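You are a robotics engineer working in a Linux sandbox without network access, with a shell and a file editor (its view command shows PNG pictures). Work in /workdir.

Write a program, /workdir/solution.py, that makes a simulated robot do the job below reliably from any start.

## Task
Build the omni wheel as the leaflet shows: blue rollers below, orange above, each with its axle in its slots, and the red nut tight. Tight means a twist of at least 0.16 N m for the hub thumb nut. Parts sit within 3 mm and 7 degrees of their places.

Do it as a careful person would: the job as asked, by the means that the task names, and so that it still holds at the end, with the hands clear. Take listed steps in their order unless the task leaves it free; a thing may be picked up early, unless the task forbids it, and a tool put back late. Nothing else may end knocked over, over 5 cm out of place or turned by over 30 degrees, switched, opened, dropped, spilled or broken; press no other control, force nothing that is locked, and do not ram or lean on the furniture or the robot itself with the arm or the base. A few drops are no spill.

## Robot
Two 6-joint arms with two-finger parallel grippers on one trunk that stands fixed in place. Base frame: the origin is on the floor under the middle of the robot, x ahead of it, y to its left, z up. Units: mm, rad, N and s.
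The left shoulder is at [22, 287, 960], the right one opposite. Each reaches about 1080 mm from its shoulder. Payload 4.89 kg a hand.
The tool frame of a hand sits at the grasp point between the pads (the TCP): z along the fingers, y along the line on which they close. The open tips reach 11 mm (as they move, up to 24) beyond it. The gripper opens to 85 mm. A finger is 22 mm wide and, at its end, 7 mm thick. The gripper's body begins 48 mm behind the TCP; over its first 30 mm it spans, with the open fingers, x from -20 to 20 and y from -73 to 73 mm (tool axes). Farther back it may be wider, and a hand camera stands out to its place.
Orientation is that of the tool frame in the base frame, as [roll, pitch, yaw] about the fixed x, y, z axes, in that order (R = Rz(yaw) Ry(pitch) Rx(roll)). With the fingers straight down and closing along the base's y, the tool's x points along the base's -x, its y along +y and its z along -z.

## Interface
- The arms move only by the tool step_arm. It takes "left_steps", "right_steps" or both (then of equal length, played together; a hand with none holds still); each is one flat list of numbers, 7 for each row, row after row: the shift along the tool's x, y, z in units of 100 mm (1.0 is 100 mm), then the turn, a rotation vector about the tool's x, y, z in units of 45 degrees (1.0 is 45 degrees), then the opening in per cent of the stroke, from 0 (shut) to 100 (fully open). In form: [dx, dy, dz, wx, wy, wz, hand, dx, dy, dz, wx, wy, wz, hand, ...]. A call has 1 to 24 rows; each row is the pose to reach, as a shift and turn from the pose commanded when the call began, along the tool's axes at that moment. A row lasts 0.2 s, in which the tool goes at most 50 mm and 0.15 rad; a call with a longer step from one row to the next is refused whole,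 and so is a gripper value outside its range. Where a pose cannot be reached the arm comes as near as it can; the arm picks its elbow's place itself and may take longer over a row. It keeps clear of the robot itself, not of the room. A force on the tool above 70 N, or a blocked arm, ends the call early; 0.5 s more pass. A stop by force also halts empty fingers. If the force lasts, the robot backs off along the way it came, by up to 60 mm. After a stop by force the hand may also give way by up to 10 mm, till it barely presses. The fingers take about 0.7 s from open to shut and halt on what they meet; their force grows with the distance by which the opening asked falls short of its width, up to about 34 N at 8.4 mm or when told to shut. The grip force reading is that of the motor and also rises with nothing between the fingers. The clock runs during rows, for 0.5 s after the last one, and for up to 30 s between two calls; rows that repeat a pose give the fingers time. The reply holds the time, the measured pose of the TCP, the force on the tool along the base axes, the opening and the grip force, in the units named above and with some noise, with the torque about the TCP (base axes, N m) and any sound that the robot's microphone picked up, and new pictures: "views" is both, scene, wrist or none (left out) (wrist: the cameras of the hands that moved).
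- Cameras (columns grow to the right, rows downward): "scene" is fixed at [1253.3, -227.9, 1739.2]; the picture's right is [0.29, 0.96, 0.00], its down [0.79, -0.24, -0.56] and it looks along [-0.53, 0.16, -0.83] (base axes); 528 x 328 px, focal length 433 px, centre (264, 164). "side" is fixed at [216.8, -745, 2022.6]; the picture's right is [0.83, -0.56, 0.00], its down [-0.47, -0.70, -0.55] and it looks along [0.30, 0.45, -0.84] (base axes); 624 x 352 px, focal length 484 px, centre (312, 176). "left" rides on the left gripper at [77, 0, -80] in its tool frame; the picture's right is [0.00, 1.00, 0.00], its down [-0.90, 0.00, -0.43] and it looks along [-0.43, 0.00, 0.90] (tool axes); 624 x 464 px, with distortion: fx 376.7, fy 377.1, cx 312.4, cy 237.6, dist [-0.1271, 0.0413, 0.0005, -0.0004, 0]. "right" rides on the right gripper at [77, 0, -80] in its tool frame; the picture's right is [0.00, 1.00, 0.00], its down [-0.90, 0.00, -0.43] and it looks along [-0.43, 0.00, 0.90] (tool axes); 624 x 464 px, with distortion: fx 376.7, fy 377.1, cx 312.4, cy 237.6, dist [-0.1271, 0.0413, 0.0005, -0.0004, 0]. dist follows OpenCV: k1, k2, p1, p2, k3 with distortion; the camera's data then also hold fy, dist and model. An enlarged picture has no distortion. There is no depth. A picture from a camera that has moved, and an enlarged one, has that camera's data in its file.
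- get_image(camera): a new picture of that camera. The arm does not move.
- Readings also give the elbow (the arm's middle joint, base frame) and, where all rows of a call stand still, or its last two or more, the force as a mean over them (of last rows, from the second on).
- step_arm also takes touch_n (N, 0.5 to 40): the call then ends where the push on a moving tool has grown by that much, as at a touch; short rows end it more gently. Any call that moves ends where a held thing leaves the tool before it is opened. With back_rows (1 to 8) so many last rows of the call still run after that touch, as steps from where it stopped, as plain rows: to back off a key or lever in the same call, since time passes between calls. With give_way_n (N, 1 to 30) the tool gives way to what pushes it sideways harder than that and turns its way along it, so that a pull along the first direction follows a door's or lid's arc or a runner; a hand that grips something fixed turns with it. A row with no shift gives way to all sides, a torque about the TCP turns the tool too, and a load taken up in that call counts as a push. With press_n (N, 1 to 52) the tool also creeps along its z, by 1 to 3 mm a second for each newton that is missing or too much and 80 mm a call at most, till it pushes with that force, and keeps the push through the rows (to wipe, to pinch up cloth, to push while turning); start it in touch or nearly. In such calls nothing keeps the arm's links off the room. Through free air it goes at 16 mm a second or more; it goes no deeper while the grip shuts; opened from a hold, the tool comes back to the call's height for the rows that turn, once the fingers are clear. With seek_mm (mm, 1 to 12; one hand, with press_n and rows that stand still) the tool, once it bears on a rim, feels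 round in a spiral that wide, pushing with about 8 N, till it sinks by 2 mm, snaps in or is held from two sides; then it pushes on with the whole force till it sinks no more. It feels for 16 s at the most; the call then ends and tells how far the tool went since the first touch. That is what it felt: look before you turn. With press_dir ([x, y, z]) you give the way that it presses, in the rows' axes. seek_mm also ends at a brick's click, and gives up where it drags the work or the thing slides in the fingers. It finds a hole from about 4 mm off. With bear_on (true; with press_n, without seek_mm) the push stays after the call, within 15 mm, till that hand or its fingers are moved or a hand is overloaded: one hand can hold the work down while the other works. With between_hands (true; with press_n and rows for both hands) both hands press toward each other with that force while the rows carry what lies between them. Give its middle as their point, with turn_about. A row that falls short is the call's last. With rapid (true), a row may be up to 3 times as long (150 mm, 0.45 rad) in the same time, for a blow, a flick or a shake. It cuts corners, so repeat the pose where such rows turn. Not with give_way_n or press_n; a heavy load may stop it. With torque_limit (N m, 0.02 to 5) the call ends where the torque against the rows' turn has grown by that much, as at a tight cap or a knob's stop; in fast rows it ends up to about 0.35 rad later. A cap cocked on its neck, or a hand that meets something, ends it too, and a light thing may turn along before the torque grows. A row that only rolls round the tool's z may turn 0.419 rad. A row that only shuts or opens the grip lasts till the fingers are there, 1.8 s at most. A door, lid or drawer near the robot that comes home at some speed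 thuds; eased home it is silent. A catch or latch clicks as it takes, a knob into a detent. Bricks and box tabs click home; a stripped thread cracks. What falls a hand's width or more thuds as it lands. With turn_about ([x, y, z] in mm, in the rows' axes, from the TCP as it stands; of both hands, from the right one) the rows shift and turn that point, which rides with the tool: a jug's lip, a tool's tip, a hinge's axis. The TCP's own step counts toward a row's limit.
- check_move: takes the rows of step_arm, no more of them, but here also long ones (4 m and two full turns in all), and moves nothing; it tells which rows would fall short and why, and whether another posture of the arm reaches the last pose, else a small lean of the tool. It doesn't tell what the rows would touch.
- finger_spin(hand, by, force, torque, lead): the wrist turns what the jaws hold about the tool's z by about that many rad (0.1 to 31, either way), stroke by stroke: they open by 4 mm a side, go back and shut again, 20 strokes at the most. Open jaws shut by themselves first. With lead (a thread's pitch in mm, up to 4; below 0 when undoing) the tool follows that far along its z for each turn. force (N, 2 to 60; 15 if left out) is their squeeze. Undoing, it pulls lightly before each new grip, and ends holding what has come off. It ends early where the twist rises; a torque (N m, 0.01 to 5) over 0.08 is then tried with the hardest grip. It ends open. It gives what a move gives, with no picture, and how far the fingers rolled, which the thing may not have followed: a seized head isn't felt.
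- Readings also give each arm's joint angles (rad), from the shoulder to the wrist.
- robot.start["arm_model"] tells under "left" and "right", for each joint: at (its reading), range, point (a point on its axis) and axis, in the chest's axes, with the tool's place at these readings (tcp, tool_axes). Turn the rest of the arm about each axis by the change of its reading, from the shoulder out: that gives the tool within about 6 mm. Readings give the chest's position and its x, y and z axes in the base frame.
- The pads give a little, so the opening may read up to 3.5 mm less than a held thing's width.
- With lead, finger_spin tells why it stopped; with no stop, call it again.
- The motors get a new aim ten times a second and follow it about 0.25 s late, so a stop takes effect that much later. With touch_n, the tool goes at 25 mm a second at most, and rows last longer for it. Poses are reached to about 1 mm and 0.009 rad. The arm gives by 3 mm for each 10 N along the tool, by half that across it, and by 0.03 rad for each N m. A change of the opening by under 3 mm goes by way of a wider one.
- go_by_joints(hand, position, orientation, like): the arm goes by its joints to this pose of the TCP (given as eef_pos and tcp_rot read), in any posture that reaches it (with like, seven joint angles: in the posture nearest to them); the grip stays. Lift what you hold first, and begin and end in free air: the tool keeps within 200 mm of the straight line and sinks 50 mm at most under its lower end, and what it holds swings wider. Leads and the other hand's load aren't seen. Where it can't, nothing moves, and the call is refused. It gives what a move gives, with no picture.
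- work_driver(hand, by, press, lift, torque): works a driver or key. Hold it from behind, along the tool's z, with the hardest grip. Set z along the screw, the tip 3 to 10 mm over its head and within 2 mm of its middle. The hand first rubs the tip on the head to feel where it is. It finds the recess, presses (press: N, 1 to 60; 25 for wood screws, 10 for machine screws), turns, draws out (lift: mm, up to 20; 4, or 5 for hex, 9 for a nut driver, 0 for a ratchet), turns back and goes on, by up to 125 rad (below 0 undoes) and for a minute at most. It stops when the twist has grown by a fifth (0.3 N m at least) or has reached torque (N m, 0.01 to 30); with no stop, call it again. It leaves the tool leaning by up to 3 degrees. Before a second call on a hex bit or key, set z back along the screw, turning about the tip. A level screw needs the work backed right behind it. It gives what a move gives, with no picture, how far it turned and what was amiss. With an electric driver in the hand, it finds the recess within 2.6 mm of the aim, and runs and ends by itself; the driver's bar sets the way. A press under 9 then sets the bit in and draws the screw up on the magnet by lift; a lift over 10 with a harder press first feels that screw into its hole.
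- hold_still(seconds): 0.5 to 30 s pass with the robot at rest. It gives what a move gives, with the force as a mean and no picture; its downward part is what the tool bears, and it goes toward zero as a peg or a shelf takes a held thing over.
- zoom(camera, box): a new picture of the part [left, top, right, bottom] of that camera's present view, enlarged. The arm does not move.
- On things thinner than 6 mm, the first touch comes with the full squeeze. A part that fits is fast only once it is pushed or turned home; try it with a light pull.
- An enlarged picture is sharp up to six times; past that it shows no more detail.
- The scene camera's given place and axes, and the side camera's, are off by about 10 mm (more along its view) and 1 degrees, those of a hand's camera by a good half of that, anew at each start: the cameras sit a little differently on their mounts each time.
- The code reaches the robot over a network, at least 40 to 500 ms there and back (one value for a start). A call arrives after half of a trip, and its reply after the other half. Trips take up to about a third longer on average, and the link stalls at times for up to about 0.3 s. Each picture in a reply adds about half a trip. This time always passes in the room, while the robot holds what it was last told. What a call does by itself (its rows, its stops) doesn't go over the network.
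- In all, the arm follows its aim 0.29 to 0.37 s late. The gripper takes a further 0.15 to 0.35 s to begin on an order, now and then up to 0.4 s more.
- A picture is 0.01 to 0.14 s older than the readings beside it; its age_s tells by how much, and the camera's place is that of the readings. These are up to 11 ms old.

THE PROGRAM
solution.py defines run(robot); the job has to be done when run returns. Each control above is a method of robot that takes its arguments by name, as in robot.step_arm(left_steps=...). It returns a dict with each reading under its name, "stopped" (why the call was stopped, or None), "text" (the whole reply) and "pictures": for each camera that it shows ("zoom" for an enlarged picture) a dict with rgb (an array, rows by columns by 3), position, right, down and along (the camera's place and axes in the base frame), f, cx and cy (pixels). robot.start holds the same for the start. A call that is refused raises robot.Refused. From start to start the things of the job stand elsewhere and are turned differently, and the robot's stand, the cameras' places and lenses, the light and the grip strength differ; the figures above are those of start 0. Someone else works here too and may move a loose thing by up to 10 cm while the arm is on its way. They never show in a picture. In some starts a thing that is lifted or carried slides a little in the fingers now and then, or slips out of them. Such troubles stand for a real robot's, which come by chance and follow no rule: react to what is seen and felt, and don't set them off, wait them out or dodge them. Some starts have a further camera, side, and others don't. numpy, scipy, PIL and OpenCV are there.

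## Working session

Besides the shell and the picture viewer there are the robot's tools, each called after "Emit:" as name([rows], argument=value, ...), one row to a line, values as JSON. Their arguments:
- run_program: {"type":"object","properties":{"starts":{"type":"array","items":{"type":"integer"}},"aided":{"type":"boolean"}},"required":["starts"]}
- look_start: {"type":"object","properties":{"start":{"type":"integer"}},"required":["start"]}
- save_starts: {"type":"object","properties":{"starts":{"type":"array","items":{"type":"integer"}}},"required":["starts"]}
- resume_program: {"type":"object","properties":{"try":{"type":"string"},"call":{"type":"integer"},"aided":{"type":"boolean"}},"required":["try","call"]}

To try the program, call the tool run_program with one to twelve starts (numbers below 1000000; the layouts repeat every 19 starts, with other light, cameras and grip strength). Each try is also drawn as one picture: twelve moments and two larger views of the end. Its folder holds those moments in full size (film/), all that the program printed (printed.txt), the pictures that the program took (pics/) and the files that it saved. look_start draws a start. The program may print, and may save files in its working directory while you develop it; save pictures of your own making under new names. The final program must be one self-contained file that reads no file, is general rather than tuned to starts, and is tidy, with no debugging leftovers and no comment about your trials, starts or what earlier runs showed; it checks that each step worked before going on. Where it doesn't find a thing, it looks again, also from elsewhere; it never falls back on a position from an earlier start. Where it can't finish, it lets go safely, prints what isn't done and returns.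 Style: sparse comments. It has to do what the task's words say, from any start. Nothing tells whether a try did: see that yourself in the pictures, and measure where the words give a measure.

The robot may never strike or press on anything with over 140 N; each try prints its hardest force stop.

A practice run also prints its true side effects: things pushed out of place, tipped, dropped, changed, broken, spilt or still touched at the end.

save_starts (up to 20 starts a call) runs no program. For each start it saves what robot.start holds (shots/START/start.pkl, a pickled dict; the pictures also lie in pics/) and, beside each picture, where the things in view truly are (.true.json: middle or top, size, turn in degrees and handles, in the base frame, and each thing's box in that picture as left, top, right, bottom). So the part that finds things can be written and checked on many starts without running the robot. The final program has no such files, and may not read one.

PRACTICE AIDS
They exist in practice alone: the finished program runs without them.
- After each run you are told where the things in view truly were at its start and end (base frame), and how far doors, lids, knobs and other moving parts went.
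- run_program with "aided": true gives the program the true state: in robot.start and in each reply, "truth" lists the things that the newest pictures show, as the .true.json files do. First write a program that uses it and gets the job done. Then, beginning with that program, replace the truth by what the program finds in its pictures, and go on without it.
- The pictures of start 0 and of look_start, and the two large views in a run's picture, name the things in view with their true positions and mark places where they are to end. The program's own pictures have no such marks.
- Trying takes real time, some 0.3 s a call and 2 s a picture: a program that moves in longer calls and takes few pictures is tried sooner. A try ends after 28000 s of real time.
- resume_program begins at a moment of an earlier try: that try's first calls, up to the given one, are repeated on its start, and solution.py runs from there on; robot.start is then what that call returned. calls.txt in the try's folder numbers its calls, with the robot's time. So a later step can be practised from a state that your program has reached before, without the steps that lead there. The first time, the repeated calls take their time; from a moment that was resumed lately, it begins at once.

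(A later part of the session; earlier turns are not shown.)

```bash
cd /workdir && ls -la . src tmp runs && wc -l src/* && cat mk.sh && cat tmp/x_nut.py
```

```text
.:
total 124
drwxr-xr-x  8 agent agent  4096 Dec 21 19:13 .
drwxr-xr-x 22 root  root   4096 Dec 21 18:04 ..
-rw-r--r--  1 agent agent   292 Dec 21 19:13 ed.py
-rw-r--r--  1 agent agent  1949 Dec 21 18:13 explore1.py
-rw-r--r--  1 agent agent  3219 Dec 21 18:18 explore2.py
-rw-r--r--  1 agent agent   806 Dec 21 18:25 explore3.py
-rw-r--r--  1 agent agent  1195 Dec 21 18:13 lib0.py
-rwxr-xr-x  1 agent agent   197 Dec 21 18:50 mk.sh
drwxr-xr-x  2 agent agent  4096 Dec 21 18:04 pics
drwxr-xr-x 15 agent agent  4096 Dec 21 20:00 runs
drwxr-xr-x 21 agent agent  4096 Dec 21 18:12 shots
-rw-r--r--  1 agent agent   323 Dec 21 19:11 show.py
-rw-r--r--  1 agent agent 64893 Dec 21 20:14 solution.py
drwxr-xr-x  2 agent agent  4096 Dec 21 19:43 src
drwxr-xr-x  3 agent agent  4096 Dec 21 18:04 start0
drwxr-xr-x  2 agent agent  4096 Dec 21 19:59 tmp

runs:
total 60
drwxr-xr-x 15 agent agent 4096 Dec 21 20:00 .
drwxr-xr-x  8 agent agent 4096 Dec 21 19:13 ..
drwxr-xr-x  4 agent agent 4096 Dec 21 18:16 002_start0
drwxr-xr-x  4 agent agent 4096 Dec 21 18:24 003_start0
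drwxr-xr-x  4 agent agent 4096 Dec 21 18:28 004_start0
drwxr-xr-x  4 agent agent 4096 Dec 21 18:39 005_start0
drwxr-xr-x  4 agent agent 4096 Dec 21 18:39 005_start10
drwxr-xr-x  4 agent agent 4096 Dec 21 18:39 005_start14
drwxr-xr-x  4 agent agent 4096 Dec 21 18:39 005_start15
drwxr-xr-x  4 agent agent 4096 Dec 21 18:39 005_start7
drwxr-xr-x  4 agent agent 4096 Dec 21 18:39 005_start8
drwxr-xr-x  4 agent agent 4096 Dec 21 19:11 006_start4
drwxr-xr-x  4 agent agent 4096 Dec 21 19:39 007_start4
drwxr-xr-x  4 agent agent 4096 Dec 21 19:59 008_start4
drwxr-xr-x  4 agent agent 4096 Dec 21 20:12 009_start4

src:
total 84
drwxr-xr-x 2 agent agent  4096 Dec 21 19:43 .
drwxr-xr-x 8 agent agent  4096 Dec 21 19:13 ..
-rw-r--r-- 1 agent agent  3049 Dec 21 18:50 a_head.py
-rw-r--r-- 1 agent agent  5444 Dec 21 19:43 b_parts.py
-rw-r--r-- 1 agent agent  3795 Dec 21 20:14 b_view.py
-rw-r--r-- 1 agent agent 12912 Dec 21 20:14 b_vision.py
-rw-r--r-- 1 agent agent  6430 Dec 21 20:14 c_hand.py
-rw-r--r-- 1 agent agent  8844 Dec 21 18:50 d_bench.py
-rw-r--r-- 1 agent agent 18878 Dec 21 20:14 e_job.py
-rw-r--r-- 1 agent agent  2503 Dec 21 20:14 x_debug.py

tmp:
total 2708
drwxr-xr-x 2 agent agent    4096 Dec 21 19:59 .
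drwxr-xr-x 8 agent agent    4096 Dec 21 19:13 ..
-rw-r--r-- 1 agent agent   59352 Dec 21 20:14 _sol.py
-rw-r--r-- 1 agent agent     934 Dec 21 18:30 cal0.pkl
-rw-r--r-- 1 agent agent    3713 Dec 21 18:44 cal005.pkl
-rw-r--r-- 1 agent agent    1136 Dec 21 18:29 calib0.py
-rw-r--r-- 1 agent agent     322 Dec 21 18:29 calib1.py
-rw-r--r-- 1 agent agent    4000 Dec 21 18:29 calib2.py
-rw-r--r-- 1 agent agent    1309 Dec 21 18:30 calib3.py
-rw-r--r-- 1 agent agent    1326 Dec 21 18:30 calib4.py
-rw-r--r-- 1 agent agent    2633 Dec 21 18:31 calib5.py
-rw-r--r-- 1 agent agent     995 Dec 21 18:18 kin.py
-rw-r--r-- 1 agent agent    1504 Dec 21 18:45 lay.py
-rw-r--r-- 1 agent agent 1376994 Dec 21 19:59 m1.png
-rw-r--r-- 1 agent agent 1222886 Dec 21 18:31 m2.png
-rw-r--r-- 1 agent agent     614 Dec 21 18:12 mont.py
-rw-r--r-- 1 agent agent    3866 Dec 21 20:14 off.py
-rw-r--r-- 1 agent agent    1366 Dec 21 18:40 t1.py
-rw-r--r-- 1 agent agent    2190 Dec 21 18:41 t2.py
-rw-r--r-- 1 agent agent    1236 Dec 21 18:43 t3.py
-rw-r--r-- 1 agent agent    1462 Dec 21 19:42 t4.py
-rw-r--r-- 1 agent agent     750 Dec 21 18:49 t5.py
-rw-r--r-- 1 agent agent     696 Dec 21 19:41 t6.py
-rw-r--r-- 1 agent agent    2554 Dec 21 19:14 t7.py
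-rw-r--r-- 1 agent agent     568 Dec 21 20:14 t8.py
-rw-r--r-- 1 agent agent     336 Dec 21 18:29 x0.npy
-rw-r--r-- 1 agent agent     336 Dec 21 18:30 x1.npy
-rw-r--r-- 1 agent agent    1714 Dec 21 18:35 x_collect.py
-rw-r--r-- 1 agent agent    3038 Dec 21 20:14 x_nut.py
  122 src/a_head.py
  108 src/b_parts.py
   78 src/b_view.py
  263 src/b_vision.py
  142 src/c_hand.py
  190 src/d_bench.py
  397 src/e_job.py
   54 src/x_debug.py
 1354 total
#!/bin/sh
cd /workdir; cat src/[a-w]_*.py $@ > solution.py && python3 -m pyflakes solution.py 2>/dev/null; python3 -c "import ast;ast.parse(open('/workdir/solution.py').read())"; wc -l solution.py


def brief(r):
    return {k: v for k, v in r.items() if not k.startswith(('left', 'right', 'chest')) and k not in ('text', 'pictures', 'time_s') and v is not None}


def run(robot):
    job = Job(robot); job.seated = {}
    robot = job.robot
    job.begin()
    variant = int(job.wheel.p[0] > 700) + int(job.wheel.p[0] > 740)
    job.until_done(job.plate_on, SPOKE)
    job.until_done(job.plate_on, COVER)
    thing = job.next_thing(NUT); hand = job.nearest_hand(thing.place)
    job.see_wheel(hand)
    job.pick(hand, thing)
    def goal(yaw):
        R = pointing_down(yaw); now = R @ hand.held.axis
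        R = swing(now * np.sign(now[2]), UP) @ R
        return Pose(job.wheel.at_height(job.hub_height + STUD_TOP + 8).p - R @ hand.held.p, R)
    def st(tag):
        n = (hand.pose @ hand.held).p - job.wheel.at_height(job.hub_height + STUD_TOP + 8).p
        print(tag, n.round(1), 'F', hand.read('wrist_force'), hand.reply.get(hand.name + '_mean force'), 'T', hand.read('ft_torque'), 'g', hand.gap, str(brief(hand.reply))[:230])
    def lookat():
        view = hand.look(job.wheel.p + UP * 15, 70)
        p, q = fit_round(view, NUT, hand.pose @ hand.held, (4, 4, 4, .3, .3))
        print('   look', job.wheel_in(view, spread=RESTING), job.wheel.p.round(1), np.degrees(job.wheel.yaw).round(1), 'nut', (p.p - job.wheel.p).round(1), p.axis.round(2), round(q, 2))
    yaw = hand.toward(job.wheel.p) + 2.7
    job.carry(hand, goal(yaw).shifted(UP * 8))
    view = hand.look(job.wheel.p + UP * 15, 70)
    job.held_in(view, hand, NUT); print('variant', variant, 'held', hand.held.p.round(1), hand.held.axis.round(3), job.wheel_in(view, spread=RESTING), job.wheel.p.round(1))
    tool = goal(yaw)
    hand.settle(tool.shifted(UP * 4), 0.5)
    hand.move(tool.shifted(UP * -8), step=1.0, touch_n=3.0); st('touch')
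    if variant == 1:
        hand.send([np.zeros(6)] * 6, press_n=8.0, seek_mm=2.0); st('seek')
    for k in range(3):
        p0 = hand.pose; c = (p0 @ hand.held).p
        hand.move(*[p0.turned(UP * -a, c) for a in np.arange(1, 15) * 0.128], press_n=5.0); st('turn')
    lookat()
    hand.move(hand.pose.shifted(UP * 3.5), step=1.0); hand.send([np.zeros(6)] * 4); st('pull')
    hand.move(hand.pose.shifted(UP * -2.0), step=1.0); st('back')
    for by in (31.0, 31.0, 31.0, 31.0):
        hand.reply = robot.finger_spin(hand=hand.name, by=by, lead=1.25); hand.opening = hand.gap
        st('spin'); lookat()
        if hand.reply['stopped']: break
    for limit in (0.2, 0.35, 0.6):
        hand.opening = 44; c = job.wheel.at_height(job.wheel.p[2] + 18).p
        hand.move(Pose(c + UP * 20, pointing_down(hand.toward(c) + 2.0))); hand.grip(0)
        hand.send([np.zeros(6)] * 10, press_n=25.0); st('press')
        hand.send([np.r_[0, 0, 0, 0, 0, 0.06 * k] for k in range(1, 25)], press_n=25.0, torque_limit=limit); st(f'limit {limit} yaw {wrap(hand.pose.yaw - np.pi - hand.toward(c) - 2.0):.2f}')
        hand.send([np.zeros(6)] * 3); st('still')
        hand.grip(44); lookat()
    hand.move(hand.pose.backed(60))
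```

```bash
cd /workdir && cat src/a_head.py src/b_parts.py src/b_view.py src/c_hand.py
```

```text
"""Builds the omni wheel: blue rollers, spoke plate, orange rollers, cover, nut.

Lengths are in mm and angles in rad, in the base frame unless a name says otherwise.
"""
from dataclasses import dataclass

import cv2
import numpy as np
from scipy.ndimage import gaussian_filter1d
from scipy.optimize import least_squares
from scipy.spatial.transform import Rotation

UP = np.array([0.0, 0.0, 1.0])
FIFTH = 2 * np.pi / 5

ARM_SPAN, ARM_SIDESTEP, WRIST_LINK, HAND_LENGTH = 805.0, 134.0, 100.0, 242.0
BENCH_HEIGHT = 740.0
CELL, SITE_RADIUS = 4.0, 100.0
NEAR_STATIONS = ((560, 290), (770, 290))
WIDE_STATIONS = ((520, 120), (740, 120), (780, 480), (540, 480))
CAMERA_AT = np.array([77.0, 0.0, -80.4])
CAMERA_AXES = np.array([[0, 1, 0], [-0.9024, 0, -0.4309], [-0.4309, 0, 0.9024]]).T


class Trouble(Exception):
    """A step went wrong in a way that a new look and a new attempt may mend."""


class OutOfReach(Trouble):
    pass


class GiveUp(Exception):
    """The job cannot be finished."""


def unit(v):
    return v / np.linalg.norm(v, axis=-1, keepdims=True)


def turn(vector):
    return Rotation.from_rotvec(vector).as_matrix()


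def swing(a, b, share=1.0):
    """The shortest turn from one direction to another, or a share of it."""
    normal = np.cross(a, b)
    size = np.linalg.norm(normal)
    return turn(normal / max(size, 1e-12) * np.arctan2(size, a @ b) * share)


def heading(angle):
    return np.array([np.cos(angle), np.sin(angle), 0.0])


def bearing(v):
    return np.arctan2(v[1], v[0])


def wrap(angle, period=2 * np.pi):
    return (angle + period / 2) % period - period / 2


def apart(a, b):
    """Distance on the table's plane."""
    return np.hypot(a[0] - b[0], a[1] - b[1])


def slant(axis):
    return np.arccos(min(1.0, abs(axis[2])))


def pointing_down(yaw):
    """Tool axes with the fingers down and the camera looking along `yaw`."""
    return turn(UP * yaw) @ np.diag([-1.0, 1.0, -1.0])


def tip_reach(gap):
    """How far the finger tips stand beyond the TCP at this opening."""
    return np.sqrt(57.5 ** 2 - (gap / 2 - 5.5) ** 2) - 33.0


@dataclass(eq=False)
class Pose:
    p: np.ndarray
    R: np.ndarray

    def __matmul__(self, other):
        return Pose(self.p + self.R @ other.p, self.R @ other.R)

    def inverse(self):
        return Pose(-self.R.T @ self.p, self.R.T)

    def apply(self, points):
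        return points @ self.R.T + self.p

    def shifted(self, shift):
        return Pose(self.p + shift, self.R)

    def backed(self, distance):
        return self.shifted(-distance * self.axis)

    def at_height(self, z):
        return Pose(np.array([self.p[0], self.p[1], z]), self.R)

    def turned(self, vector, about):
        R = turn(vector)
        return Pose(about + R @ (self.p - about), R @ self.R)

    def nudged(self, six):
        """Shifted and turned along its own axes."""
        return self @ Pose(six[:3], turn(six[3:]))

    @property
    def axis(self):
        return self.R[:, 2]

    @property
    def yaw(self):
        return bearing(self.R[:, 0])


def star(wall, slots):
    """Outline of a plate's top face; its x axis runs through a roller pocket."""
    slot = [(50.15, wall), (50.15, 23.2), (54.85, 23.2), (54.85, wall)] if slots else []
    half = [(26.05, 11.45), (40.05, wall), *slot, (58.25, wall), (57.05, 25.5)]
    pocket = np.array([(u, -v, 0) for u, v in half[::-1]] + [(u, v, 0) for u, v in half])
    return np.concatenate([pocket @ turn(UP * k * FIFTH).T for k in range(5)])


def ring(radius, count, z=0.0):
    return np.array([radius * heading(a) + UP * z for a in np.arange(count) * 2 * np.pi / count])


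class Plate:
    """A five-armed plate. Its pose is that of the middle of its top face."""

    def __init__(self, name, thickness, wall, slots, boss_radius=0.0, boss_height=0.0, black=False):
        self.name, self.thickness, self.black = name, thickness, black
        self.boss_radius, self.boss_height = boss_radius, boss_height
        self.width, self.grip_height = (2 * boss_radius, 1.5) if boss_radius else (18.0, 18.0)
        self.outline = star(wall, slots)
        loops = [self.outline]
        if boss_radius:
            loops += [ring(boss_radius, 36, boss_height), ring(10.3, 5, boss_height)[::-1]]
        points, normals = [], []
        for loop in loops:
            for a, b in zip(loop, np.roll(loop, -1, 0)):
                length = np.linalg.norm(b - a)
                spots = np.linspace(1.0, length - 1.0, int(length / 1.6)) if length > 3.3 else [length / 2]
                points += [a + unit(b - a) * s for s in spots]
                normals += [np.cross(unit(b - a), UP)] * len(spots)
        self.points, self.normals = np.array(points), np.array(normals)
        self.face = np.concatenate([ring(r, 5) @ turn(UP * FIFTH / 2).T for r in (32, 38, 44, 50, 55)])

    def shows(self, tones):
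        bright, tint = tones[..., 0], tones[..., 1] + tones[..., 2]
        return (tint < -0.17) & (tint > -0.62) & ((bright < -0.65) if self.black else (bright > -0.65))


class Round:
    """A coloured body of revolution about the z axis of its pose, given by half its convex profile."""

    def __init__(self, name, width, profile, bore, hue, colour):
        self.name, self.width, self.bore, self.hue, self.shows = name, width, bore, np.array(hue), colour
        self.radius, self.half, self.grip_height = width / 2, profile[-1][1], -3.0
        self.profile = np.array([(r, -z) for r, z in profile[:0:-1]] + profile, float)
        along = unit(np.diff(self.profile, axis=0))
        self.facets = np.c_[along[:, 1], -along[:, 0]]

    def edges(self, eye):
        """The edges that an eye at this place in the part's axes sees, as rows of point, normal and kind.

        The normals are square to the line of sight and lead out of the coloured surface.
        """
        rows = []

        def add(points, tangents, outward, kind):
            normals = unit(np.cross(tangents, points - eye))
            normals *= np.sign((normals * outward).sum(-1, keepdims=True))
            rows.append(np.c_[points, normals, np.full(len(points), kind)])

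        def limbs(a, b, cosine, sign, kind):
            for side in (-1, 1):
                radial = heading(bearing(eye) + side * np.arccos(cosine))
                shares = np.arange(0.5, np.linalg.norm(b - a) / 1.3)[:, None] * 1.3 / np.linalg.norm(b - a)
                first, last = (r * radial + z * UP for r, z in (a, b))
                add(first + shares * (last - first), last - first, sign * (radial + 0.1 * first), kind)

        around, aside = ring(1.0, 48), np.hypot(eye[0], eye[1]) + 1e-6
        limits = (self.facets * (self.profile[:-1] - [0, eye[2]])).sum(1)
        facing = np.outer(self.facets[:, 0], around @ eye) > limits[:, None]
        for k, (r, z) in enumerate(self.profile[1:-1]):
            for chosen, kind in ((facing[k] != facing[k + 1], RIM), (facing[k] & facing[k + 1] & (r == CREASE_RADIUS), CREASE)):
                add(r * around[chosen] + z * UP, np.cross(UP, around[chosen]), r * around[chosen] + z * UP, kind)
            if abs(limits[k + 1]) < self.facets[k + 1, 0] * aside:
                limbs(self.profile[k + 1], self.profile[k + 2], limits[k + 1] / (self.facets[k + 1, 0] * aside), 1, RIM)
        end = np.sign(eye[2]) * self.half
        if abs(eye[2]) - self.half > 0.35 * aside:
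            near = around if self is NUT else around[::2][around[::2] @ eye > 0]
            add(self.bore * near + end * UP, np.cross(UP, near), -near, BORE)
        return np.concatenate(rows)


def is_blue(tones):
    return tones[..., 1] + tones[..., 2] < -0.8


def is_orange(tones):
    a, b = tones[..., 1], tones[..., 2]
    return (a > 0.22) & (b > 0.1) & (a - b < 0.45) & (a + b > 0.45)


def is_red(tones):
    return (tones[..., 1] - tones[..., 2] > 0.5) & (tones[..., 1] > 0.35)


RIM, CREASE, BORE = range(3)
CREASE_RADIUS = 8.98
BARREL = [(11.0, 0), (10.95, 3.9), (10.55, 7.75), (9.87, 11.6), (CREASE_RADIUS, 15.25), (4.2, 16.52), (0, 16.52)]
HUB = Plate("hub plate", 15.0, 17.15, True)
SPOKE = Plate("spoke plate", 23.8, 17.15, True, 15.0, 9.2, black=True)
COVER = Plate("cover plate", 9.7, 18.25, False, 22.0, 10.0)
BLUE = Round("blue roller", 22.0, BARREL, 2.0, (-0.6, -0.8), is_blue)
ORANGE = Round("orange roller", 22.0, BARREL, 2.0, (0.85, 0.53), is_orange)
NUT = Round("thumb nut", 32.0, [(15.5, 0), (15.5, 8.0), (0, 8.0)], 5.91, (0.75, -0.66), is_red)
SEAT_RADIUS, SEAT_DEPTH = 52.5, 3.0
POST_TOP, STUD_TOP = 43.0, 56.5


class View:
    """A picture from a hand camera, with its geometry."""

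    def __init__(self, picture, hand, gap):
        self.hand, self.gap = hand, gap
        self.rgb = np.asarray(picture["rgb"], np.float32)
        self.f, self.centre = picture["f"], np.array([picture["cx"], picture["cy"]])
        axes = np.array([picture["right"], picture["down"], picture["along"]]).T
        self.reported = Pose(np.array(picture["position"], float), Rotation.from_matrix(axes).as_matrix())
        self.refresh()

    def refresh(self):
        self.given = self.reported.shifted(self.hand.bias)
        self.tool = self.given @ Pose(CAMERA_AT, CAMERA_AXES).inverse()
        self.camera = self.given.nudged(self.hand.mount)
        self.free = np.ones(self.rgb.shape[:2], np.uint8)
        self.blank_fingers()

    def project(self, points, camera=None):
        q = (camera or self.camera).inverse().apply(points)
        return q[..., :2] / np.maximum(q[..., 2:], 5.0) * self.f + self.centre

    def rays(self, pixels, camera=None):
        flat = (pixels - self.centre) / self.f
        return unit(np.concatenate([flat, np.ones_like(flat[..., :1])], -1)) @ (camera or self.camera).R.T

    def on_plane(self, pixels, plane, camera=None):
        """Where the pixels' rays meet the xy plane of a pose, in that pose's own axes."""
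        camera = camera or self.camera
        eye, rays = plane.inverse().apply(camera.p), self.rays(pixels, camera) @ plane.R
        return eye + rays * (-eye[2] / np.minimum(rays[..., 2:], -1e-3))

    def on_level(self, pixels, z):
        return self.on_plane(pixels, Pose(UP * z, np.eye(3))) + UP * z

    def scale(self, point):
        """Pixels to the mm at a point."""
        return self.f / np.linalg.norm(point - self.camera.p)

    def blank_fingers(self):
        inner, tip = self.gap / 2, tip_reach(self.gap)
        slack = 0.7 if self.hand.calibrated else 9.0
        pieces = (
            [(11, inner, inner + 7.5, tip), (11, inner, inner + 7.5, tip - 38)],
            [(8, inner + 7, inner + 11, tip - 3), (8, inner + 7, inner + 17, tip - 38)],
            [(14, inner + 1, inner + 24, tip - 40), (20, inner + 1, inner + 32, tip - 50),
             (20, 5, 70, tip - 95)],
        )
        for side in (-1, 1):
            for piece in pieces:
                corners = [(sx * (x + slack), side * y, z + dz) for x, y0, y1, z in piece for sx in (-1, 1)
                           for y in (y0 - slack, y1 + slack) for dz in (-slack, slack)]
                self.blank(self.tool.apply(np.array(corners)))

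    def blank(self, points):
        """Leaves out what lies behind the hull of the points."""
        cv2.fillConvexPoly(self.free, cv2.convexHull(np.int32(self.project(points).clip(-5000, 5000))), 0)

    def sample(self, image, pixels):
        """The image at the pixels (rows x columns x 2); NaN outside it and on the fingers."""
        pixels = pixels.astype(np.float32)
        values = cv2.remap(np.asarray(image, np.float32), pixels, None, cv2.INTER_LINEAR,
                           borderMode=cv2.BORDER_REPLICATE)
        values[cv2.remap(self.free, pixels, None, cv2.INTER_NEAREST) == 0] = np.nan
        return values

    def tones(self, rgb=None):
        """Log brightness, red over green and green over blue, all zero on the bare table."""
        r, g, b = np.moveaxis(np.log((self.rgb if rgb is None else rgb) + 8) - self.hand.tint, -1, 0)
        return np.stack([(r + g + b) / 3, r - g, g - b], -1)


def grid(centre, half_x, half_y, cell):
    """Level points round a centre, x along the first index and y along the second."""
    x, y = np.meshgrid(np.arange(-half_x, half_x + 1e-6, cell), np.arange(-half_y, half_y + 1e-6, cell), indexing="ij")
    return np.stack([x, y, np.zeros_like(x)], -1) + centre


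class Hand:
    """One arm with its gripper and camera."""

    def __init__(self, robot, name):
        self.robot, self.name = robot, name
        self.reply = robot.start
        self.lens = robot.start["pictures"][name]
        model = robot.start["arm_model"][name]
        self.base = np.add(robot.start["chest position"], model["point"][0])
        self.side = np.sign(self.base[1])
        self.mount, self.bias = np.zeros(6), np.zeros(3)
        self.calibrated = False
        self.offsets = []
        self.tint = np.zeros(3)
        self.opening = 85.0
        self.load, self.held = None, None

    def read(self, what):
        return np.array(self.reply[f"{self.name}_{what}"], float)

    @property
    def gap(self):
        return float(self.read("finger_gap"))

    @property
    def pose(self):
        """The tool's pose, in the same terms as the places that its camera reports."""
        offset = self.bias + (np.median(self.offsets, axis=0) if self.offsets else 0.0)
        return Pose(self.read("eef_pos") + offset, Rotation.from_euler("xyz", self.read("tcp_rot")).as_matrix())

    @property
    def touched(self):
        return "as much as was asked" in (self.reply["stopped"] or "")

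    def toward(self, point):
        return bearing(point - self.base)

    def reaches(self, pose):
        wrist = pose.p - HAND_LENGTH * pose.axis - self.base
        radius = np.hypot(wrist[0], wrist[1])
        if radius < 250:
            return False
        ahead = heading(bearing(wrist) + self.side * np.arcsin(ARM_SIDESTEP / radius))
        across = np.cross(UP, ahead)
        end = wrist - WRIST_LINK * unit(np.cross(pose.axis, across))
        return np.hypot(end @ ahead, end[2]) <= ARM_SPAN

    def leaned(self, pose, about, rise=0.0, most=0.6):
        """The pose leant towards the shoulder, about a point, as little as the reach needs."""
        hinge = heading(self.toward(about) - np.pi / 2)
        for lean in np.arange(0.0, most, 0.02):
            tried = pose.turned(hinge * lean, about)
            if self.reaches(tried) and self.reaches(tried.shifted(UP * rise)):
                return tried
        return None

    def within_reach(self, pose):
        """The pose, drawn in towards the shoulder if it lies too far out."""
        for _ in range(100):
            if self.reaches(pose):
                break
            pose = pose.shifted(-5 * heading(self.toward(pose.p)))
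        return pose

    def send(self, rows, **options):
        """Plays rows of (shift, turn) along the tool's axes; returns why it stopped early, if it did."""
        percent = float(np.clip((self.opening + 0.6) / 0.872, 0, 100)) if self.opening > 0 else 0.0
        if self.opening >= 85:
            percent = 100.0
        steps = [float(v) for row in rows for v in (*row[:3] / 100, *row[3:] / (np.pi / 4), percent)]
        self.reply = self.robot.step_arm(**{self.name + "_steps": steps}, **options)
        return self.reply["stopped"]

    def move(self, *stops, step=45.0, **options):
        """Goes through the poses on straight lines; returns why it stopped early, if it did."""
        path = [self.pose]
        for stop in stops:
            start = path[-1]
            # The wrist cannot roll past the direction that points back at the shoulder.
            rolls = [wrap(s.yaw - self.toward(s.p) - np.pi) for s in (start, stop)]
            roll = UP * (rolls[1] - rolls[0] + self.toward(stop.p) - self.toward(start.p))
            tilt = Rotation.from_matrix(stop.R @ (turn(roll) @ start.R).T).as_rotvec()
            swing = np.linalg.norm(roll) + np.linalg.norm(tilt)
            count = int(max(np.linalg.norm(stop.p - start.p) / step, swing / 0.135)) + 1
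            for f in np.arange(1, count + 1) / count:
                path.append(Pose(start.p + f * (stop.p - start.p), turn(f * tilt) @ turn(f * roll) @ start.R))
        if "touch_n" not in options:
            path.append(path[-1])
        while len(path) > 1:
            origin, rows = path[0].inverse(), []
            for pose in path[1:25]:
                local = origin @ pose
                rotation = Rotation.from_matrix(local.R).as_rotvec()
                if np.linalg.norm(rotation) > 3.0:
                    break
                rows.append(np.r_[local.p, rotation])
            stopped = self.send(rows, **options)
            if stopped:
                return stopped
            path = path[len(rows):]
        return None

    def settle(self, goal, tolerance):
        """Goes to a pose near by and corrects what is left across the way down."""
        for _ in range(4):
            stopped = self.move(goal, step=15.0)
            if stopped:
                raise Trouble(f"the {self.name} arm stopped: {stopped}")
            if apart(self.pose.p, goal.p) < tolerance:
                break

    def grip(self, opening):
        self.opening = opening
        self.send([np.zeros(6)] * 2)
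        return self.gap

    def viewpoint(self, target, distance, yaw, aim=0.3, pitch=0.0):
        """A reachable pose that shows the target `aim` off the tool's axis."""
        R = pointing_down(yaw) @ turn([0, -pitch, 0])
        sight = R @ np.array([-np.sin(aim), 0, np.cos(aim)])
        pose = Pose(target - distance * sight - R @ CAMERA_AT, R)
        return self.leaned(pose, target, most=0.9) or self.within_reach(pose)

    def look(self, centre=None, radius=0.0):
        """A picture of the whole view, or enlarged round a ball of that radius."""
        height, width = self.lens["rgb"].shape[:2]
        box = np.array([0.0, 0.0, width, height])
        if centre is not None:
            camera = (self.pose @ Pose(CAMERA_AT, CAMERA_AXES)).nudged(self.mount)
            q = camera.inverse().apply(centre)
            xy = q[:2] / max(q[2], 30.0)
            xy *= 1 + self.lens["dist"][0] * min(xy @ xy, 1.0)
            share = np.clip(2.1 * radius * self.lens["f"] / max(q[2], 30.0) / height, 1 / 6, 1)
            half = box[2:] * share / 2
            middle = np.clip(xy * self.lens["f"] + (self.lens["cx"], self.lens["cy"]), half, box[2:] - half)
            box = np.r_[middle - half, middle + half]
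        picture = self.robot.zoom(camera=self.name, box=[int(round(v)) for v in box])["pictures"]["zoom"]
        view = View(picture, self, self.gap + 2.3 * (self.opening == 0))
        self.offsets.append(view.tool.p - self.bias - self.read("eef_pos"))
        return view
```

Emit:
run_program(starts=[4,1,17,8])

```text
start 4: the program ran to its end; ended at 479 s after 118 calls; force stops 0; side effects: none; picture: runs/010_start4/film.png
truly, at the start (base frame, mm): hub plate middle [649.0, -37.0, 776.0], turned -99.0 degrees; black spoke plate middle [821.0, 136.0, 764.0], turned -2.0 degrees; cover plate middle [813.0, -280.0, 758.0], turned -93.0 degrees; blue roller middle [815.0, 386.0, 751.0], turned -17.0 degrees; blue roller middle [819.0, 290.0, 759.0], turned -33.0 degrees; blue roller middle [762.0, -477.0, 751.0], turned -119.0 degrees; blue roller middle [702.0, -534.0, 751.0], turned 77.0 degrees; blue roller middle [580.0, 181.0, 751.0], turned 143.0 degrees; orange roller middle [570.0, -156.0, 751.0], turned -137.0 degrees; orange roller middle [705.0, 194.0, 759.0], turned 152.0 degrees; orange roller middle [576.0, 102.0, 751.0], turned -90.0 degrees; orange roller middle [563.0, -218.0, 751.0], turned -166.0 degrees; orange roller middle [865.0, -136.0, 751.0], turned -43.0 degrees; hub thumb nut middle [571.0, -392.0, 748.0], turned 151.0 degrees; omni cover board middle [748.0, -310.0, 746.0], turned -90.0 degrees; omni spoke board middle [751.0, 188.0, 746.0], turned -85.0 degrees
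truly, at the end (base frame, mm): hub plate middle [647.0, -33.0, 776.0], turned 163.0 degrees; black spoke plate middle [646.0, -33.0, 771.0], turned -125.0 degrees; cover plate middle [644.0, -32.0, 788.0], turned 163.0 degrees; blue roller middle [815.0, 386.0, 751.0], turned -17.0 degrees; blue roller middle [819.0, 290.0, 759.0], turned -33.0 degrees; blue roller middle [762.0, -477.0, 751.0], turned -119.0 degrees; blue roller middle [702.0, -534.0, 751.0], turned 77.0 degrees; blue roller middle [580.0, 181.0, 751.0], turned 143.0 degrees; orange roller middle [570.0, -156.0, 751.0], turned -137.0 degrees; orange roller middle [705.0, 194.0, 759.0], turned 152.0 degrees; orange roller middle [576.0, 102.0, 751.0], turned -90.0 degrees; orange roller middle [563.0, -218.0, 751.0], turned -166.0 degrees; orange roller middle [865.0, -136.0, 751.0], turned -43.0 degrees; hub thumb nut middle [646.0, -33.0, 806.0], turned -175.0 degrees; omni spoke board middle [751.0, 188.0, 746.0], turned -85.0 degrees; omni cover board middle [748.0, -310.0, 746.0], turned -90.0 degrees
3  0.1 19.4] [0.01 0.01 1.  ] 0.76
[370s c92 p28] spin [ 0.6  3.1 -9.8] F [0.7 0.5 0.3] [-0.27, -0.27, 0.05] T [-0.01  0.01 -0.01] g 47.5 {'fingers rolled': 15.708, 'strokes': 6}
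[370s c93 p29]    look True [645.4 -36.  788.3] 50.8 nut [ 0.3  0.5 19. ] [0.01 0.01 1.  ] 0.72
[436s c94 p29] spin [ 0.   0.3 -8.7] F [-0.1 -0.9  0.2] [-0.35, -0.22, 0.07] T [-0.02  0.01 -0.01] g 47.5 {'fingers rolled': 12.584, 'strokes': 6}
[436s c95 p30]    look True [645.1 -35.1 788.5] 52.9 nut [ 0.5  0.2 19. ] [0.01 0.01 1.  ] 0.74
[450s c99 p30] press [  0.9  -0.1 -17.7] F [-3.9 -4.  24.3] [-3.72, -3.89, 20.0] T [-0.2   0.23 -0.16] g 31.2 {}
[451s c100 p30] limit 0.2 yaw -0.03 [  0.9  -0.1 -17.7] F [ 0.4 -0.9  2.5] None T [ 0.    0.01 -0.14] g 31.2 {'stopped': 'stopped in row 3 (right hand): the torque grew by the amount asked; the commanded pose is now the measured one', 'stopped in row 3 (right hand)': 'the torque grew by the amount asked; the commanded pose is now the mea
[453s c101 p30] still [  1.   -0.1 -17.7] F [0.3 0.  0.7] [-0.05, 0.27, 0.49] T [-0.03  0.   -0.1 ] g 31.2 {}
[454s c103 p31]    look True [645.2 -34.6 788. ] 54.8 nut [ 0.7 -0.5 19.1] [ 0. -0.  1.] 0.78
[461s c106 p31] press [  1.3  -0.9 -16.8] F [-2.6 -3.9 25.3] [-2.98, -2.84, 20.24] T [-0.05  0.14 -0.16] g 31.1 {}
[462s c107 p31] limit 0.35 yaw -0.08 [  1.   -1.2 -17.6] F [-0.1  1.   2.4] None T [ 0.02  0.01 -0.13] g 30.9 {'stopped': 'stopped in row 4 (right hand): the torque grew by the amount asked; the commanded pose is now the measured one', 'stopped in row 4 (right hand)': 'the torque grew by the amount asked; the commanded pose is now the mea
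[464s c108 p31] still [  1.1  -1.2 -17.6] F [-0.4 -0.9  0.2] [-0.84, -0.04, 0.52] T [-0.03 -0.03 -0.1 ] g 30.9 {}
[465s c110 p32]    look True [644.6 -34.3 788.1] 57.1 nut [ 1.  -0.8 19.3] [ 0. -0.  1.] 0.76
[472s c113 p32] press [  0.9  -0.3 -17.7] F [-6.1 -3.  23.5] [-5.45, -3.04, 20.01] T [-0.06  0.18 -0.17] g 31.3 {}
[474s c114 p32] limit 0.6 yaw -0.13 [  1.9   0.5 -17.6] F [-1.  -0.3  3.5] None T [-0.06  0.12 -0.2 ] g 30.9 {'stopped': 'stopped in row 3 (right hand): the torque grew by the amount asked; the commanded pose is now the measured one', 'stopped in row 3 (right hand)': 'the torque grew by the amount asked; the commanded pose is now the mea
[475s c115 p32] still [  1.9   0.5 -17.6] F [ 1.  -0.3 -0.3] [0.11, 0.51, 0.34] T [ 0.01  0.04 -0.09] g 30.9 {}
[477s c117 p33]    look True [645.2 -33.  788. ] 55.0 nut [ 0.8 -0.6 19.2] [ 0. -0.  1.] 0.77

start 1: the program crashed; ended at 133 s after 71 calls; force stops 0; side effects: omni cover is still touched; picture: runs/010_start1/film.png
truly, at the start (base frame, mm): hub plate middle [715.0, -76.0, 776.0], turned 150.0 degrees; black spoke plate middle [839.0, 275.0, 764.0], turned -95.0 degrees; cover plate middle [790.0, -321.0, 758.0], turned -99.0 degrees; blue roller middle [808.0, 64.0, 759.0], turned 125.0 degrees; blue roller middle [643.0, 358.0, 751.0], turned 82.0 degrees; blue roller middle [647.0, -363.0, 759.0], turned 137.0 degrees; blue roller middle [647.0, -422.0, 759.0], turned 179.0 degrees; blue roller middle [846.0, -112.0, 751.0], turned 140.0 degrees; orange roller middle [726.0, 248.0, 759.0], turned -161.0 degrees; orange roller middle [737.0, 53.0, 759.0], turned -75.0 degrees; orange roller middle [844.0, -218.0, 751.0], turned -103.0 degrees; orange roller middle [855.0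, -460.0, 759.0], turned -104.0 degrees; orange roller middle [734.0, -473.0, 759.0], turned 159.0 degrees; hub thumb nut middle [641.0, -526.0, 748.0], turned 148.0 degrees; omni spoke board middle [756.0, 176.0, 746.0], turned -92.0 degrees; omni cover board middle [748.0, -360.0, 746.0], turned -90.0 degrees
truly, at the end (base frame, mm): hub plate middle [636.0, -52.0, 776.0], turned 147.0 degrees; black spoke plate middle [634.0, -51.0, 771.0], turned -141.0 degrees; cover plate middle [636.0, -52.0, 797.0], turned -69.0 degrees; blue roller middle [807.0, 64.0, 759.0], turned 125.0 degrees; blue roller middle [643.0, 358.0, 751.0], turned 82.0 degrees; blue roller middle [647.0, -363.0, 759.0], turned 137.0 degrees; blue roller middle [647.0, -422.0, 759.0], turned 179.0 degrees; blue roller middle [846.0, -112.0, 751.0], turned 140.0 degrees; orange roller middle [726.0, 248.0, 759.0], turned -161.0 degrees; orange roller middle [737.0, 53.0, 759.0], turned -75.0 degrees; orange roller middle [844.0, -218.0, 751.0], turned -103.0 degrees; orange roller middle [855.0, -460.0, 759.0], turned -104.0 degrees; orange roller middle [734.0, -473.0, 759.0], turned 159.0 degrees; hub thumb nut middle [641.0, -526.0, 748.0], turned 148.0 degrees; omni spoke board middle [756.0, 176.0, 746.0], turned -92.0 degrees; green lead middle [664.0, 561.0, 743.0]
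[98s c52 p18]   down [ 2.5 -1.  -0.3] [-0.9 -0.8  1.7] [ 2.1  0.1 26.8] [ 0.    -0.001 -1.   ]
[104s c56 p19]   plate [ 2.26 -1.06 23.44] 35.9 [ 0.001 -0.003  1.   ]
[104s c56 p19] done plate_on spoke plate
[133s c71 p23]   down [0.8 0.2 8.6] [ 0.   0.1 -1.9] [-0.9  0.1 22.3] [ 0.001 -0.001 -1.   ]
Traceback (most recent call last):
  File "solution.py", line 1367, in run
    job.until_done(job.plate_on, COVER)
    ~~~~~~~~~~~~~~^^^^^^^^^^^^^^^^^^^^^
  File "solution.py", line 1333, in _duntil
    _until(self, step, *a, **k)
    ~~~~~~^^^^^^^^^^^^^^^^^^^^^
  File "solution.py", line 1142, in until_done
    if step(*args):
       ~~~~^^^^^^^
  File "solution.py", line 1277, in plate_on
    raise GiveUp("plate stuck")
<run_path>.GiveUp: plate stuck

start 17: the program crashed; ended at 121 s after 63 calls; force stops 0; side effects: omni cover is still touched; picture: runs/010_start17/film.png
truly, at the start (base frame, mm): hub plate middle [741.0, -35.0, 776.0], turned -73.0 degrees; black spoke plate middle [895.0, 348.0, 764.0], turned -92.0 degrees; cover plate middle [963.0, -354.0, 758.0], turned -47.0 degrees; blue roller middle [692.0, 398.0, 751.0], turned -92.0 degrees; blue roller middle [795.0, 440.0, 751.0], turned -78.0 degrees; blue roller middle [937.0, -47.0, 751.0], turned -12.0 degrees; blue roller middle [877.0, -112.0, 751.0], turned 114.0 degrees; blue roller middle [688.0, 151.0, 751.0], turned -35.0 degrees; orange roller middle [770.0, 91.0, 751.0], turned 157.0 degrees; orange roller middle [752.0, 186.0, 759.0], turned 29.0 degrees; orange roller middle [901.0, 24.0, 751.0], turned 7.0 degrees; orange roller middle [697.0, -314.0, 751.0], turned 36.0 degrees; orange roller middle [677.0, -251.0, 751.0], turned -91.0 degrees; hub thumb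 nut middle [965.0, -107.0, 748.0], turned -115.0 degrees; omni spoke board middle [848.0, 260.0, 746.0], turned -90.0 degrees
truly, at the end (base frame, mm): hub plate middle [742.0, -35.0, 776.0], turned -73.0 degrees; black spoke plate middle [742.0, -37.0, 771.0], turned -145.0 degrees; cover plate middle [743.0, -36.0, 797.0], turned -1.0 degrees; blue roller middle [692.0, 398.0, 751.0], turned -92.0 degrees; blue roller middle [795.0, 440.0, 751.0], turned -78.0 degrees; blue roller middle [937.0, -47.0, 751.0], turned -12.0 degrees; blue roller middle [877.0, -112.0, 751.0], turned 114.0 degrees; blue roller middle [688.0, 151.0, 751.0], turned -35.0 degrees; orange roller middle [770.0, 91.0, 751.0], turned 157.0 degrees; orange roller middle [752.0, 186.0, 759.0], turned 29.0 degrees; orange roller middle [901.0, 24.0, 751.0], turned 7.0 degrees; orange roller middle [697.0, -314.0, 751.0], turned 36.0 degrees; orange roller middle [677.0, -251.0, 751.0], turned -91.0 degrees; hub thumb nut middle [965.0, -107.0, 748.0], turned -115.0 degrees; omni cover board middle [857.0, -264.0, 746.0], turned -88.0 degrees; omni spoke board middle [848.0, 260.0, 746.0], turned -90.0 degrees
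[87s c45 p15]   down [ 0.4  0.3 -0.1] [-0.2  0.7  0.7] [-1.8 -0.  25.5] [ 0.    -0.005 -1.   ]
[93s c49 p16]   plate [ 0.82  0.4  23.09] -35.9 [ 0.001 -0.004  1.   ]
[93s c49 p16] done plate_on spoke plate
[121s c63 p20]   down [-0.8  0.5  9.1] [-0.6  0.1  0.2] [ 0.7  0.  21.8] [ 0.    -0.006 -1.   ]
Traceback (most recent call last):
  File "solution.py", line 1367, in run
    job.until_done(job.plate_on, COVER)
    ~~~~~~~~~~~~~~^^^^^^^^^^^^^^^^^^^^^
  File "solution.py", line 1333, in _duntil
    _until(self, step, *a, **k)
    ~~~~~~^^^^^^^^^^^^^^^^^^^^^
  File "solution.py", line 1142, in until_done
    if step(*args):
       ~~~~^^^^^^^
  File "solution.py", line 1277, in plate_on
    raise GiveUp("plate stuck")
<run_path>.GiveUp: plate stuck

start 8: the program ran to its end; ended at 462 s after 120 calls; force stops 0; side effects: none; picture: runs/010_start8/film.png
truly, at the start (base frame, mm): hub plate middle [686.0, -69.0, 776.0], turned -76.0 degrees; black spoke plate middle [684.0, 295.0, 764.0], turned -72.0 degrees; cover plate middle [835.0, -365.0, 756.0], turned -133.0 degrees; blue roller middle [630.0, 100.0, 759.0], turned 125.0 degrees; blue roller middle [818.0, 103.0, 751.0], turned 159.0 degrees; blue roller middle [831.0, -207.0, 751.0], turned 180.0 degrees; blue roller middle [538.0, -190.0, 751.0], turned 96.0 degrees; blue roller middle [751.0, 94.0, 759.0], turned -16.0 degrees; orange roller middle [813.0, -28.0, 751.0], turned 75.0 degrees; orange roller middle [586.0, 167.0, 759.0], turned 92.0 degrees; orange roller middle [577.0, -539.0, 751.0], turned -41.0 degrees; orange roller middle [676.0, -363.0, 759.0], turned 36.0 degrees; orange roller middle [542.0, -135.0, 751.0], turned 156.0 degrees; hub thumb nut middle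 [829.0, -84.0, 748.0], turned 84.0 degrees; omni spoke board middle [671.0, 205.0, 746.0], turned -81.0 degrees; omni cover board middle [698.0, -310.0, 746.0], turned -90.0 degrees
truly, at the end (base frame, mm): hub plate middle [690.0, -69.0, 776.0], turned 176.0 degrees; black spoke plate middle [688.0, -69.0, 771.0], turned 179.0 degrees; cover plate middle [688.0, -67.0, 788.0], turned 107.0 degrees; blue roller middle [630.0, 100.0, 759.0], turned 125.0 degrees; blue roller middle [818.0, 103.0, 751.0], turned 159.0 degrees; blue roller middle [831.0, -207.0, 751.0], turned 180.0 degrees; blue roller middle [538.0, -190.0, 751.0], turned 96.0 degrees; blue roller middle [751.0, 94.0, 759.0], turned -16.0 degrees; orange roller middle [813.0, -28.0, 751.0], turned 75.0 degrees; orange roller middle [586.0, 167.0, 759.0], turned 92.0 degrees; orange roller middle [577.0, -539.0, 751.0], turned -41.0 degrees; orange roller middle [676.0, -363.0, 759.0], turned 36.0 degrees; orange roller middle [542.0, -135.0, 751.0], turned 156.0 degrees; hub thumb nut middle [688.0, -69.0, 806.0], turned -86.0 degrees; omni wheel leaflet middle [958.0, -50.0, 873.0], turned -90.0 degrees; omni cover board middle [698.0, -310.0, 746.0], turned -90.0 degrees
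 1.  ] 0.81
[357s c94 p28] spin [ -2.3  -0.9 -12.4] F [ 0.1  0.1 -0.8] [0.14, 0.15, -0.68] T [-0.03  0.    0.  ] g 47.2 {'fingers rolled': 15.708, 'strokes': 6}
[357s c95 p29]    look True [687.3 -70.5 789.1] 28.0 nut [ 0.3  0.1 19.1] [ 0.01 -0.    1.  ] 0.78
[422s c96 p29] spin [ -2.   -1.7 -14.3] F [-0.2  0.  -0.4] [0.19, -0.08, -0.71] T [-0.01  0.02  0.03] g 47.2 {'fingers rolled': 15.708, 'strokes': 6}
[422s c97 p30]    look True [686.7 -71.6 788.8] 69.1 nut [ 0.4  0.4 19.1] [ 0.01 -0.    1.  ] 0.74
[436s c101 p30] press [ -0.6   0.1 -19.2] F [-5.7 -2.3 25.8] [-4.47, -2.29, 19.78] T [-0.15  0.28 -0.09] g 31.3 {}
[437s c102 p30] limit 0.2 yaw -0.01 [ -0.3   0.2 -19.1] F [-1.3 -1.3  4.8] None T [ 0.    0.03 -0.1 ] g 31.3 {'stopped': 'stopped in row 2 (right hand): the torque grew by the amount asked; the commanded pose is now the measured one', 'stopped in row 2 (right hand)': 'the torque grew by the amount asked; the commanded pose is now the mea
[438s c103 p30] still [ -0.3   0.2 -19.1] F [-0.5 -0.5  4.8] [-1.3, -0.43, 3.87] T [ 0.    0.05 -0.14] g 31.3 {}
[440s c105 p31]    look True [687.3 -71.2 788.9] 70.5 nut [ 0.3 -0.2 18.7] [0. 0. 1.] 0.85
[446s c108 p31] press [ -0.8  -0.2 -19.3] F [-5.1 -3.4 25.4] [-3.1, -3.09, 19.44] T [-0.12  0.24 -0.14] g 31.1 {}
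[447s c109 p31] limit 0.35 yaw -0.02 [ -0.8  -0.2 -19.3] F [-1.2 -0.3  3.1] None T [ 0.02  0.04 -0.16] g 30.7 {'stopped': 'stopped in row 3 (right hand): the torque grew by the amount asked; the commanded pose is now the measured one', 'stopped in row 3 (right hand)': 'the torque grew by the amount asked; the commanded pose is now the mea
[448s c110 p31] still [ -0.8  -0.2 -19.3] F [-0.1  0.   0.3] [0.0, 0.17, 0.41] T [ 0.02  0.01 -0.11] g 30.7 {}
[450s c112 p32]    look True [687.4 -70.9 789. ] 72.3 nut [ 0.3 -0.2 18.8] [ 0.01 -0.    1.  ] 0.82
[456s c115 p32] press [  0.9  -0.1 -19.3] F [-4.8 -3.9 23.4] [-3.96, -2.6, 19.34] T [-0.07  0.25 -0.09] g 30.9 {}
[457s c116 p32] limit 0.6 yaw -0.13 [  1.5   0.  -19.2] F [ 0.3 -0.8  1.7] None T [ 0.03  0.03 -0.11] g 31.2 {'stopped': 'stopped in row 4 (right hand): the torque grew by the amount asked; the commanded pose is now the measured one', 'stopped in row 4 (right hand)': 'the torque grew by the amount asked; the commanded pose is now the mea
[459s c117 p32] still [  1.6  -0.  -19.2] F [-0.4  0.  -0.7] [0.01, 0.26, 0.63] T [ 0.02 -0.01 -0.07] g 31.2 {}
[460s c119 p33]    look True [688.5 -69.5 788.6] 71.0 nut [ 0.2 -0.1 18.6] [ 0.   -0.01  1.  ] 0.82
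```

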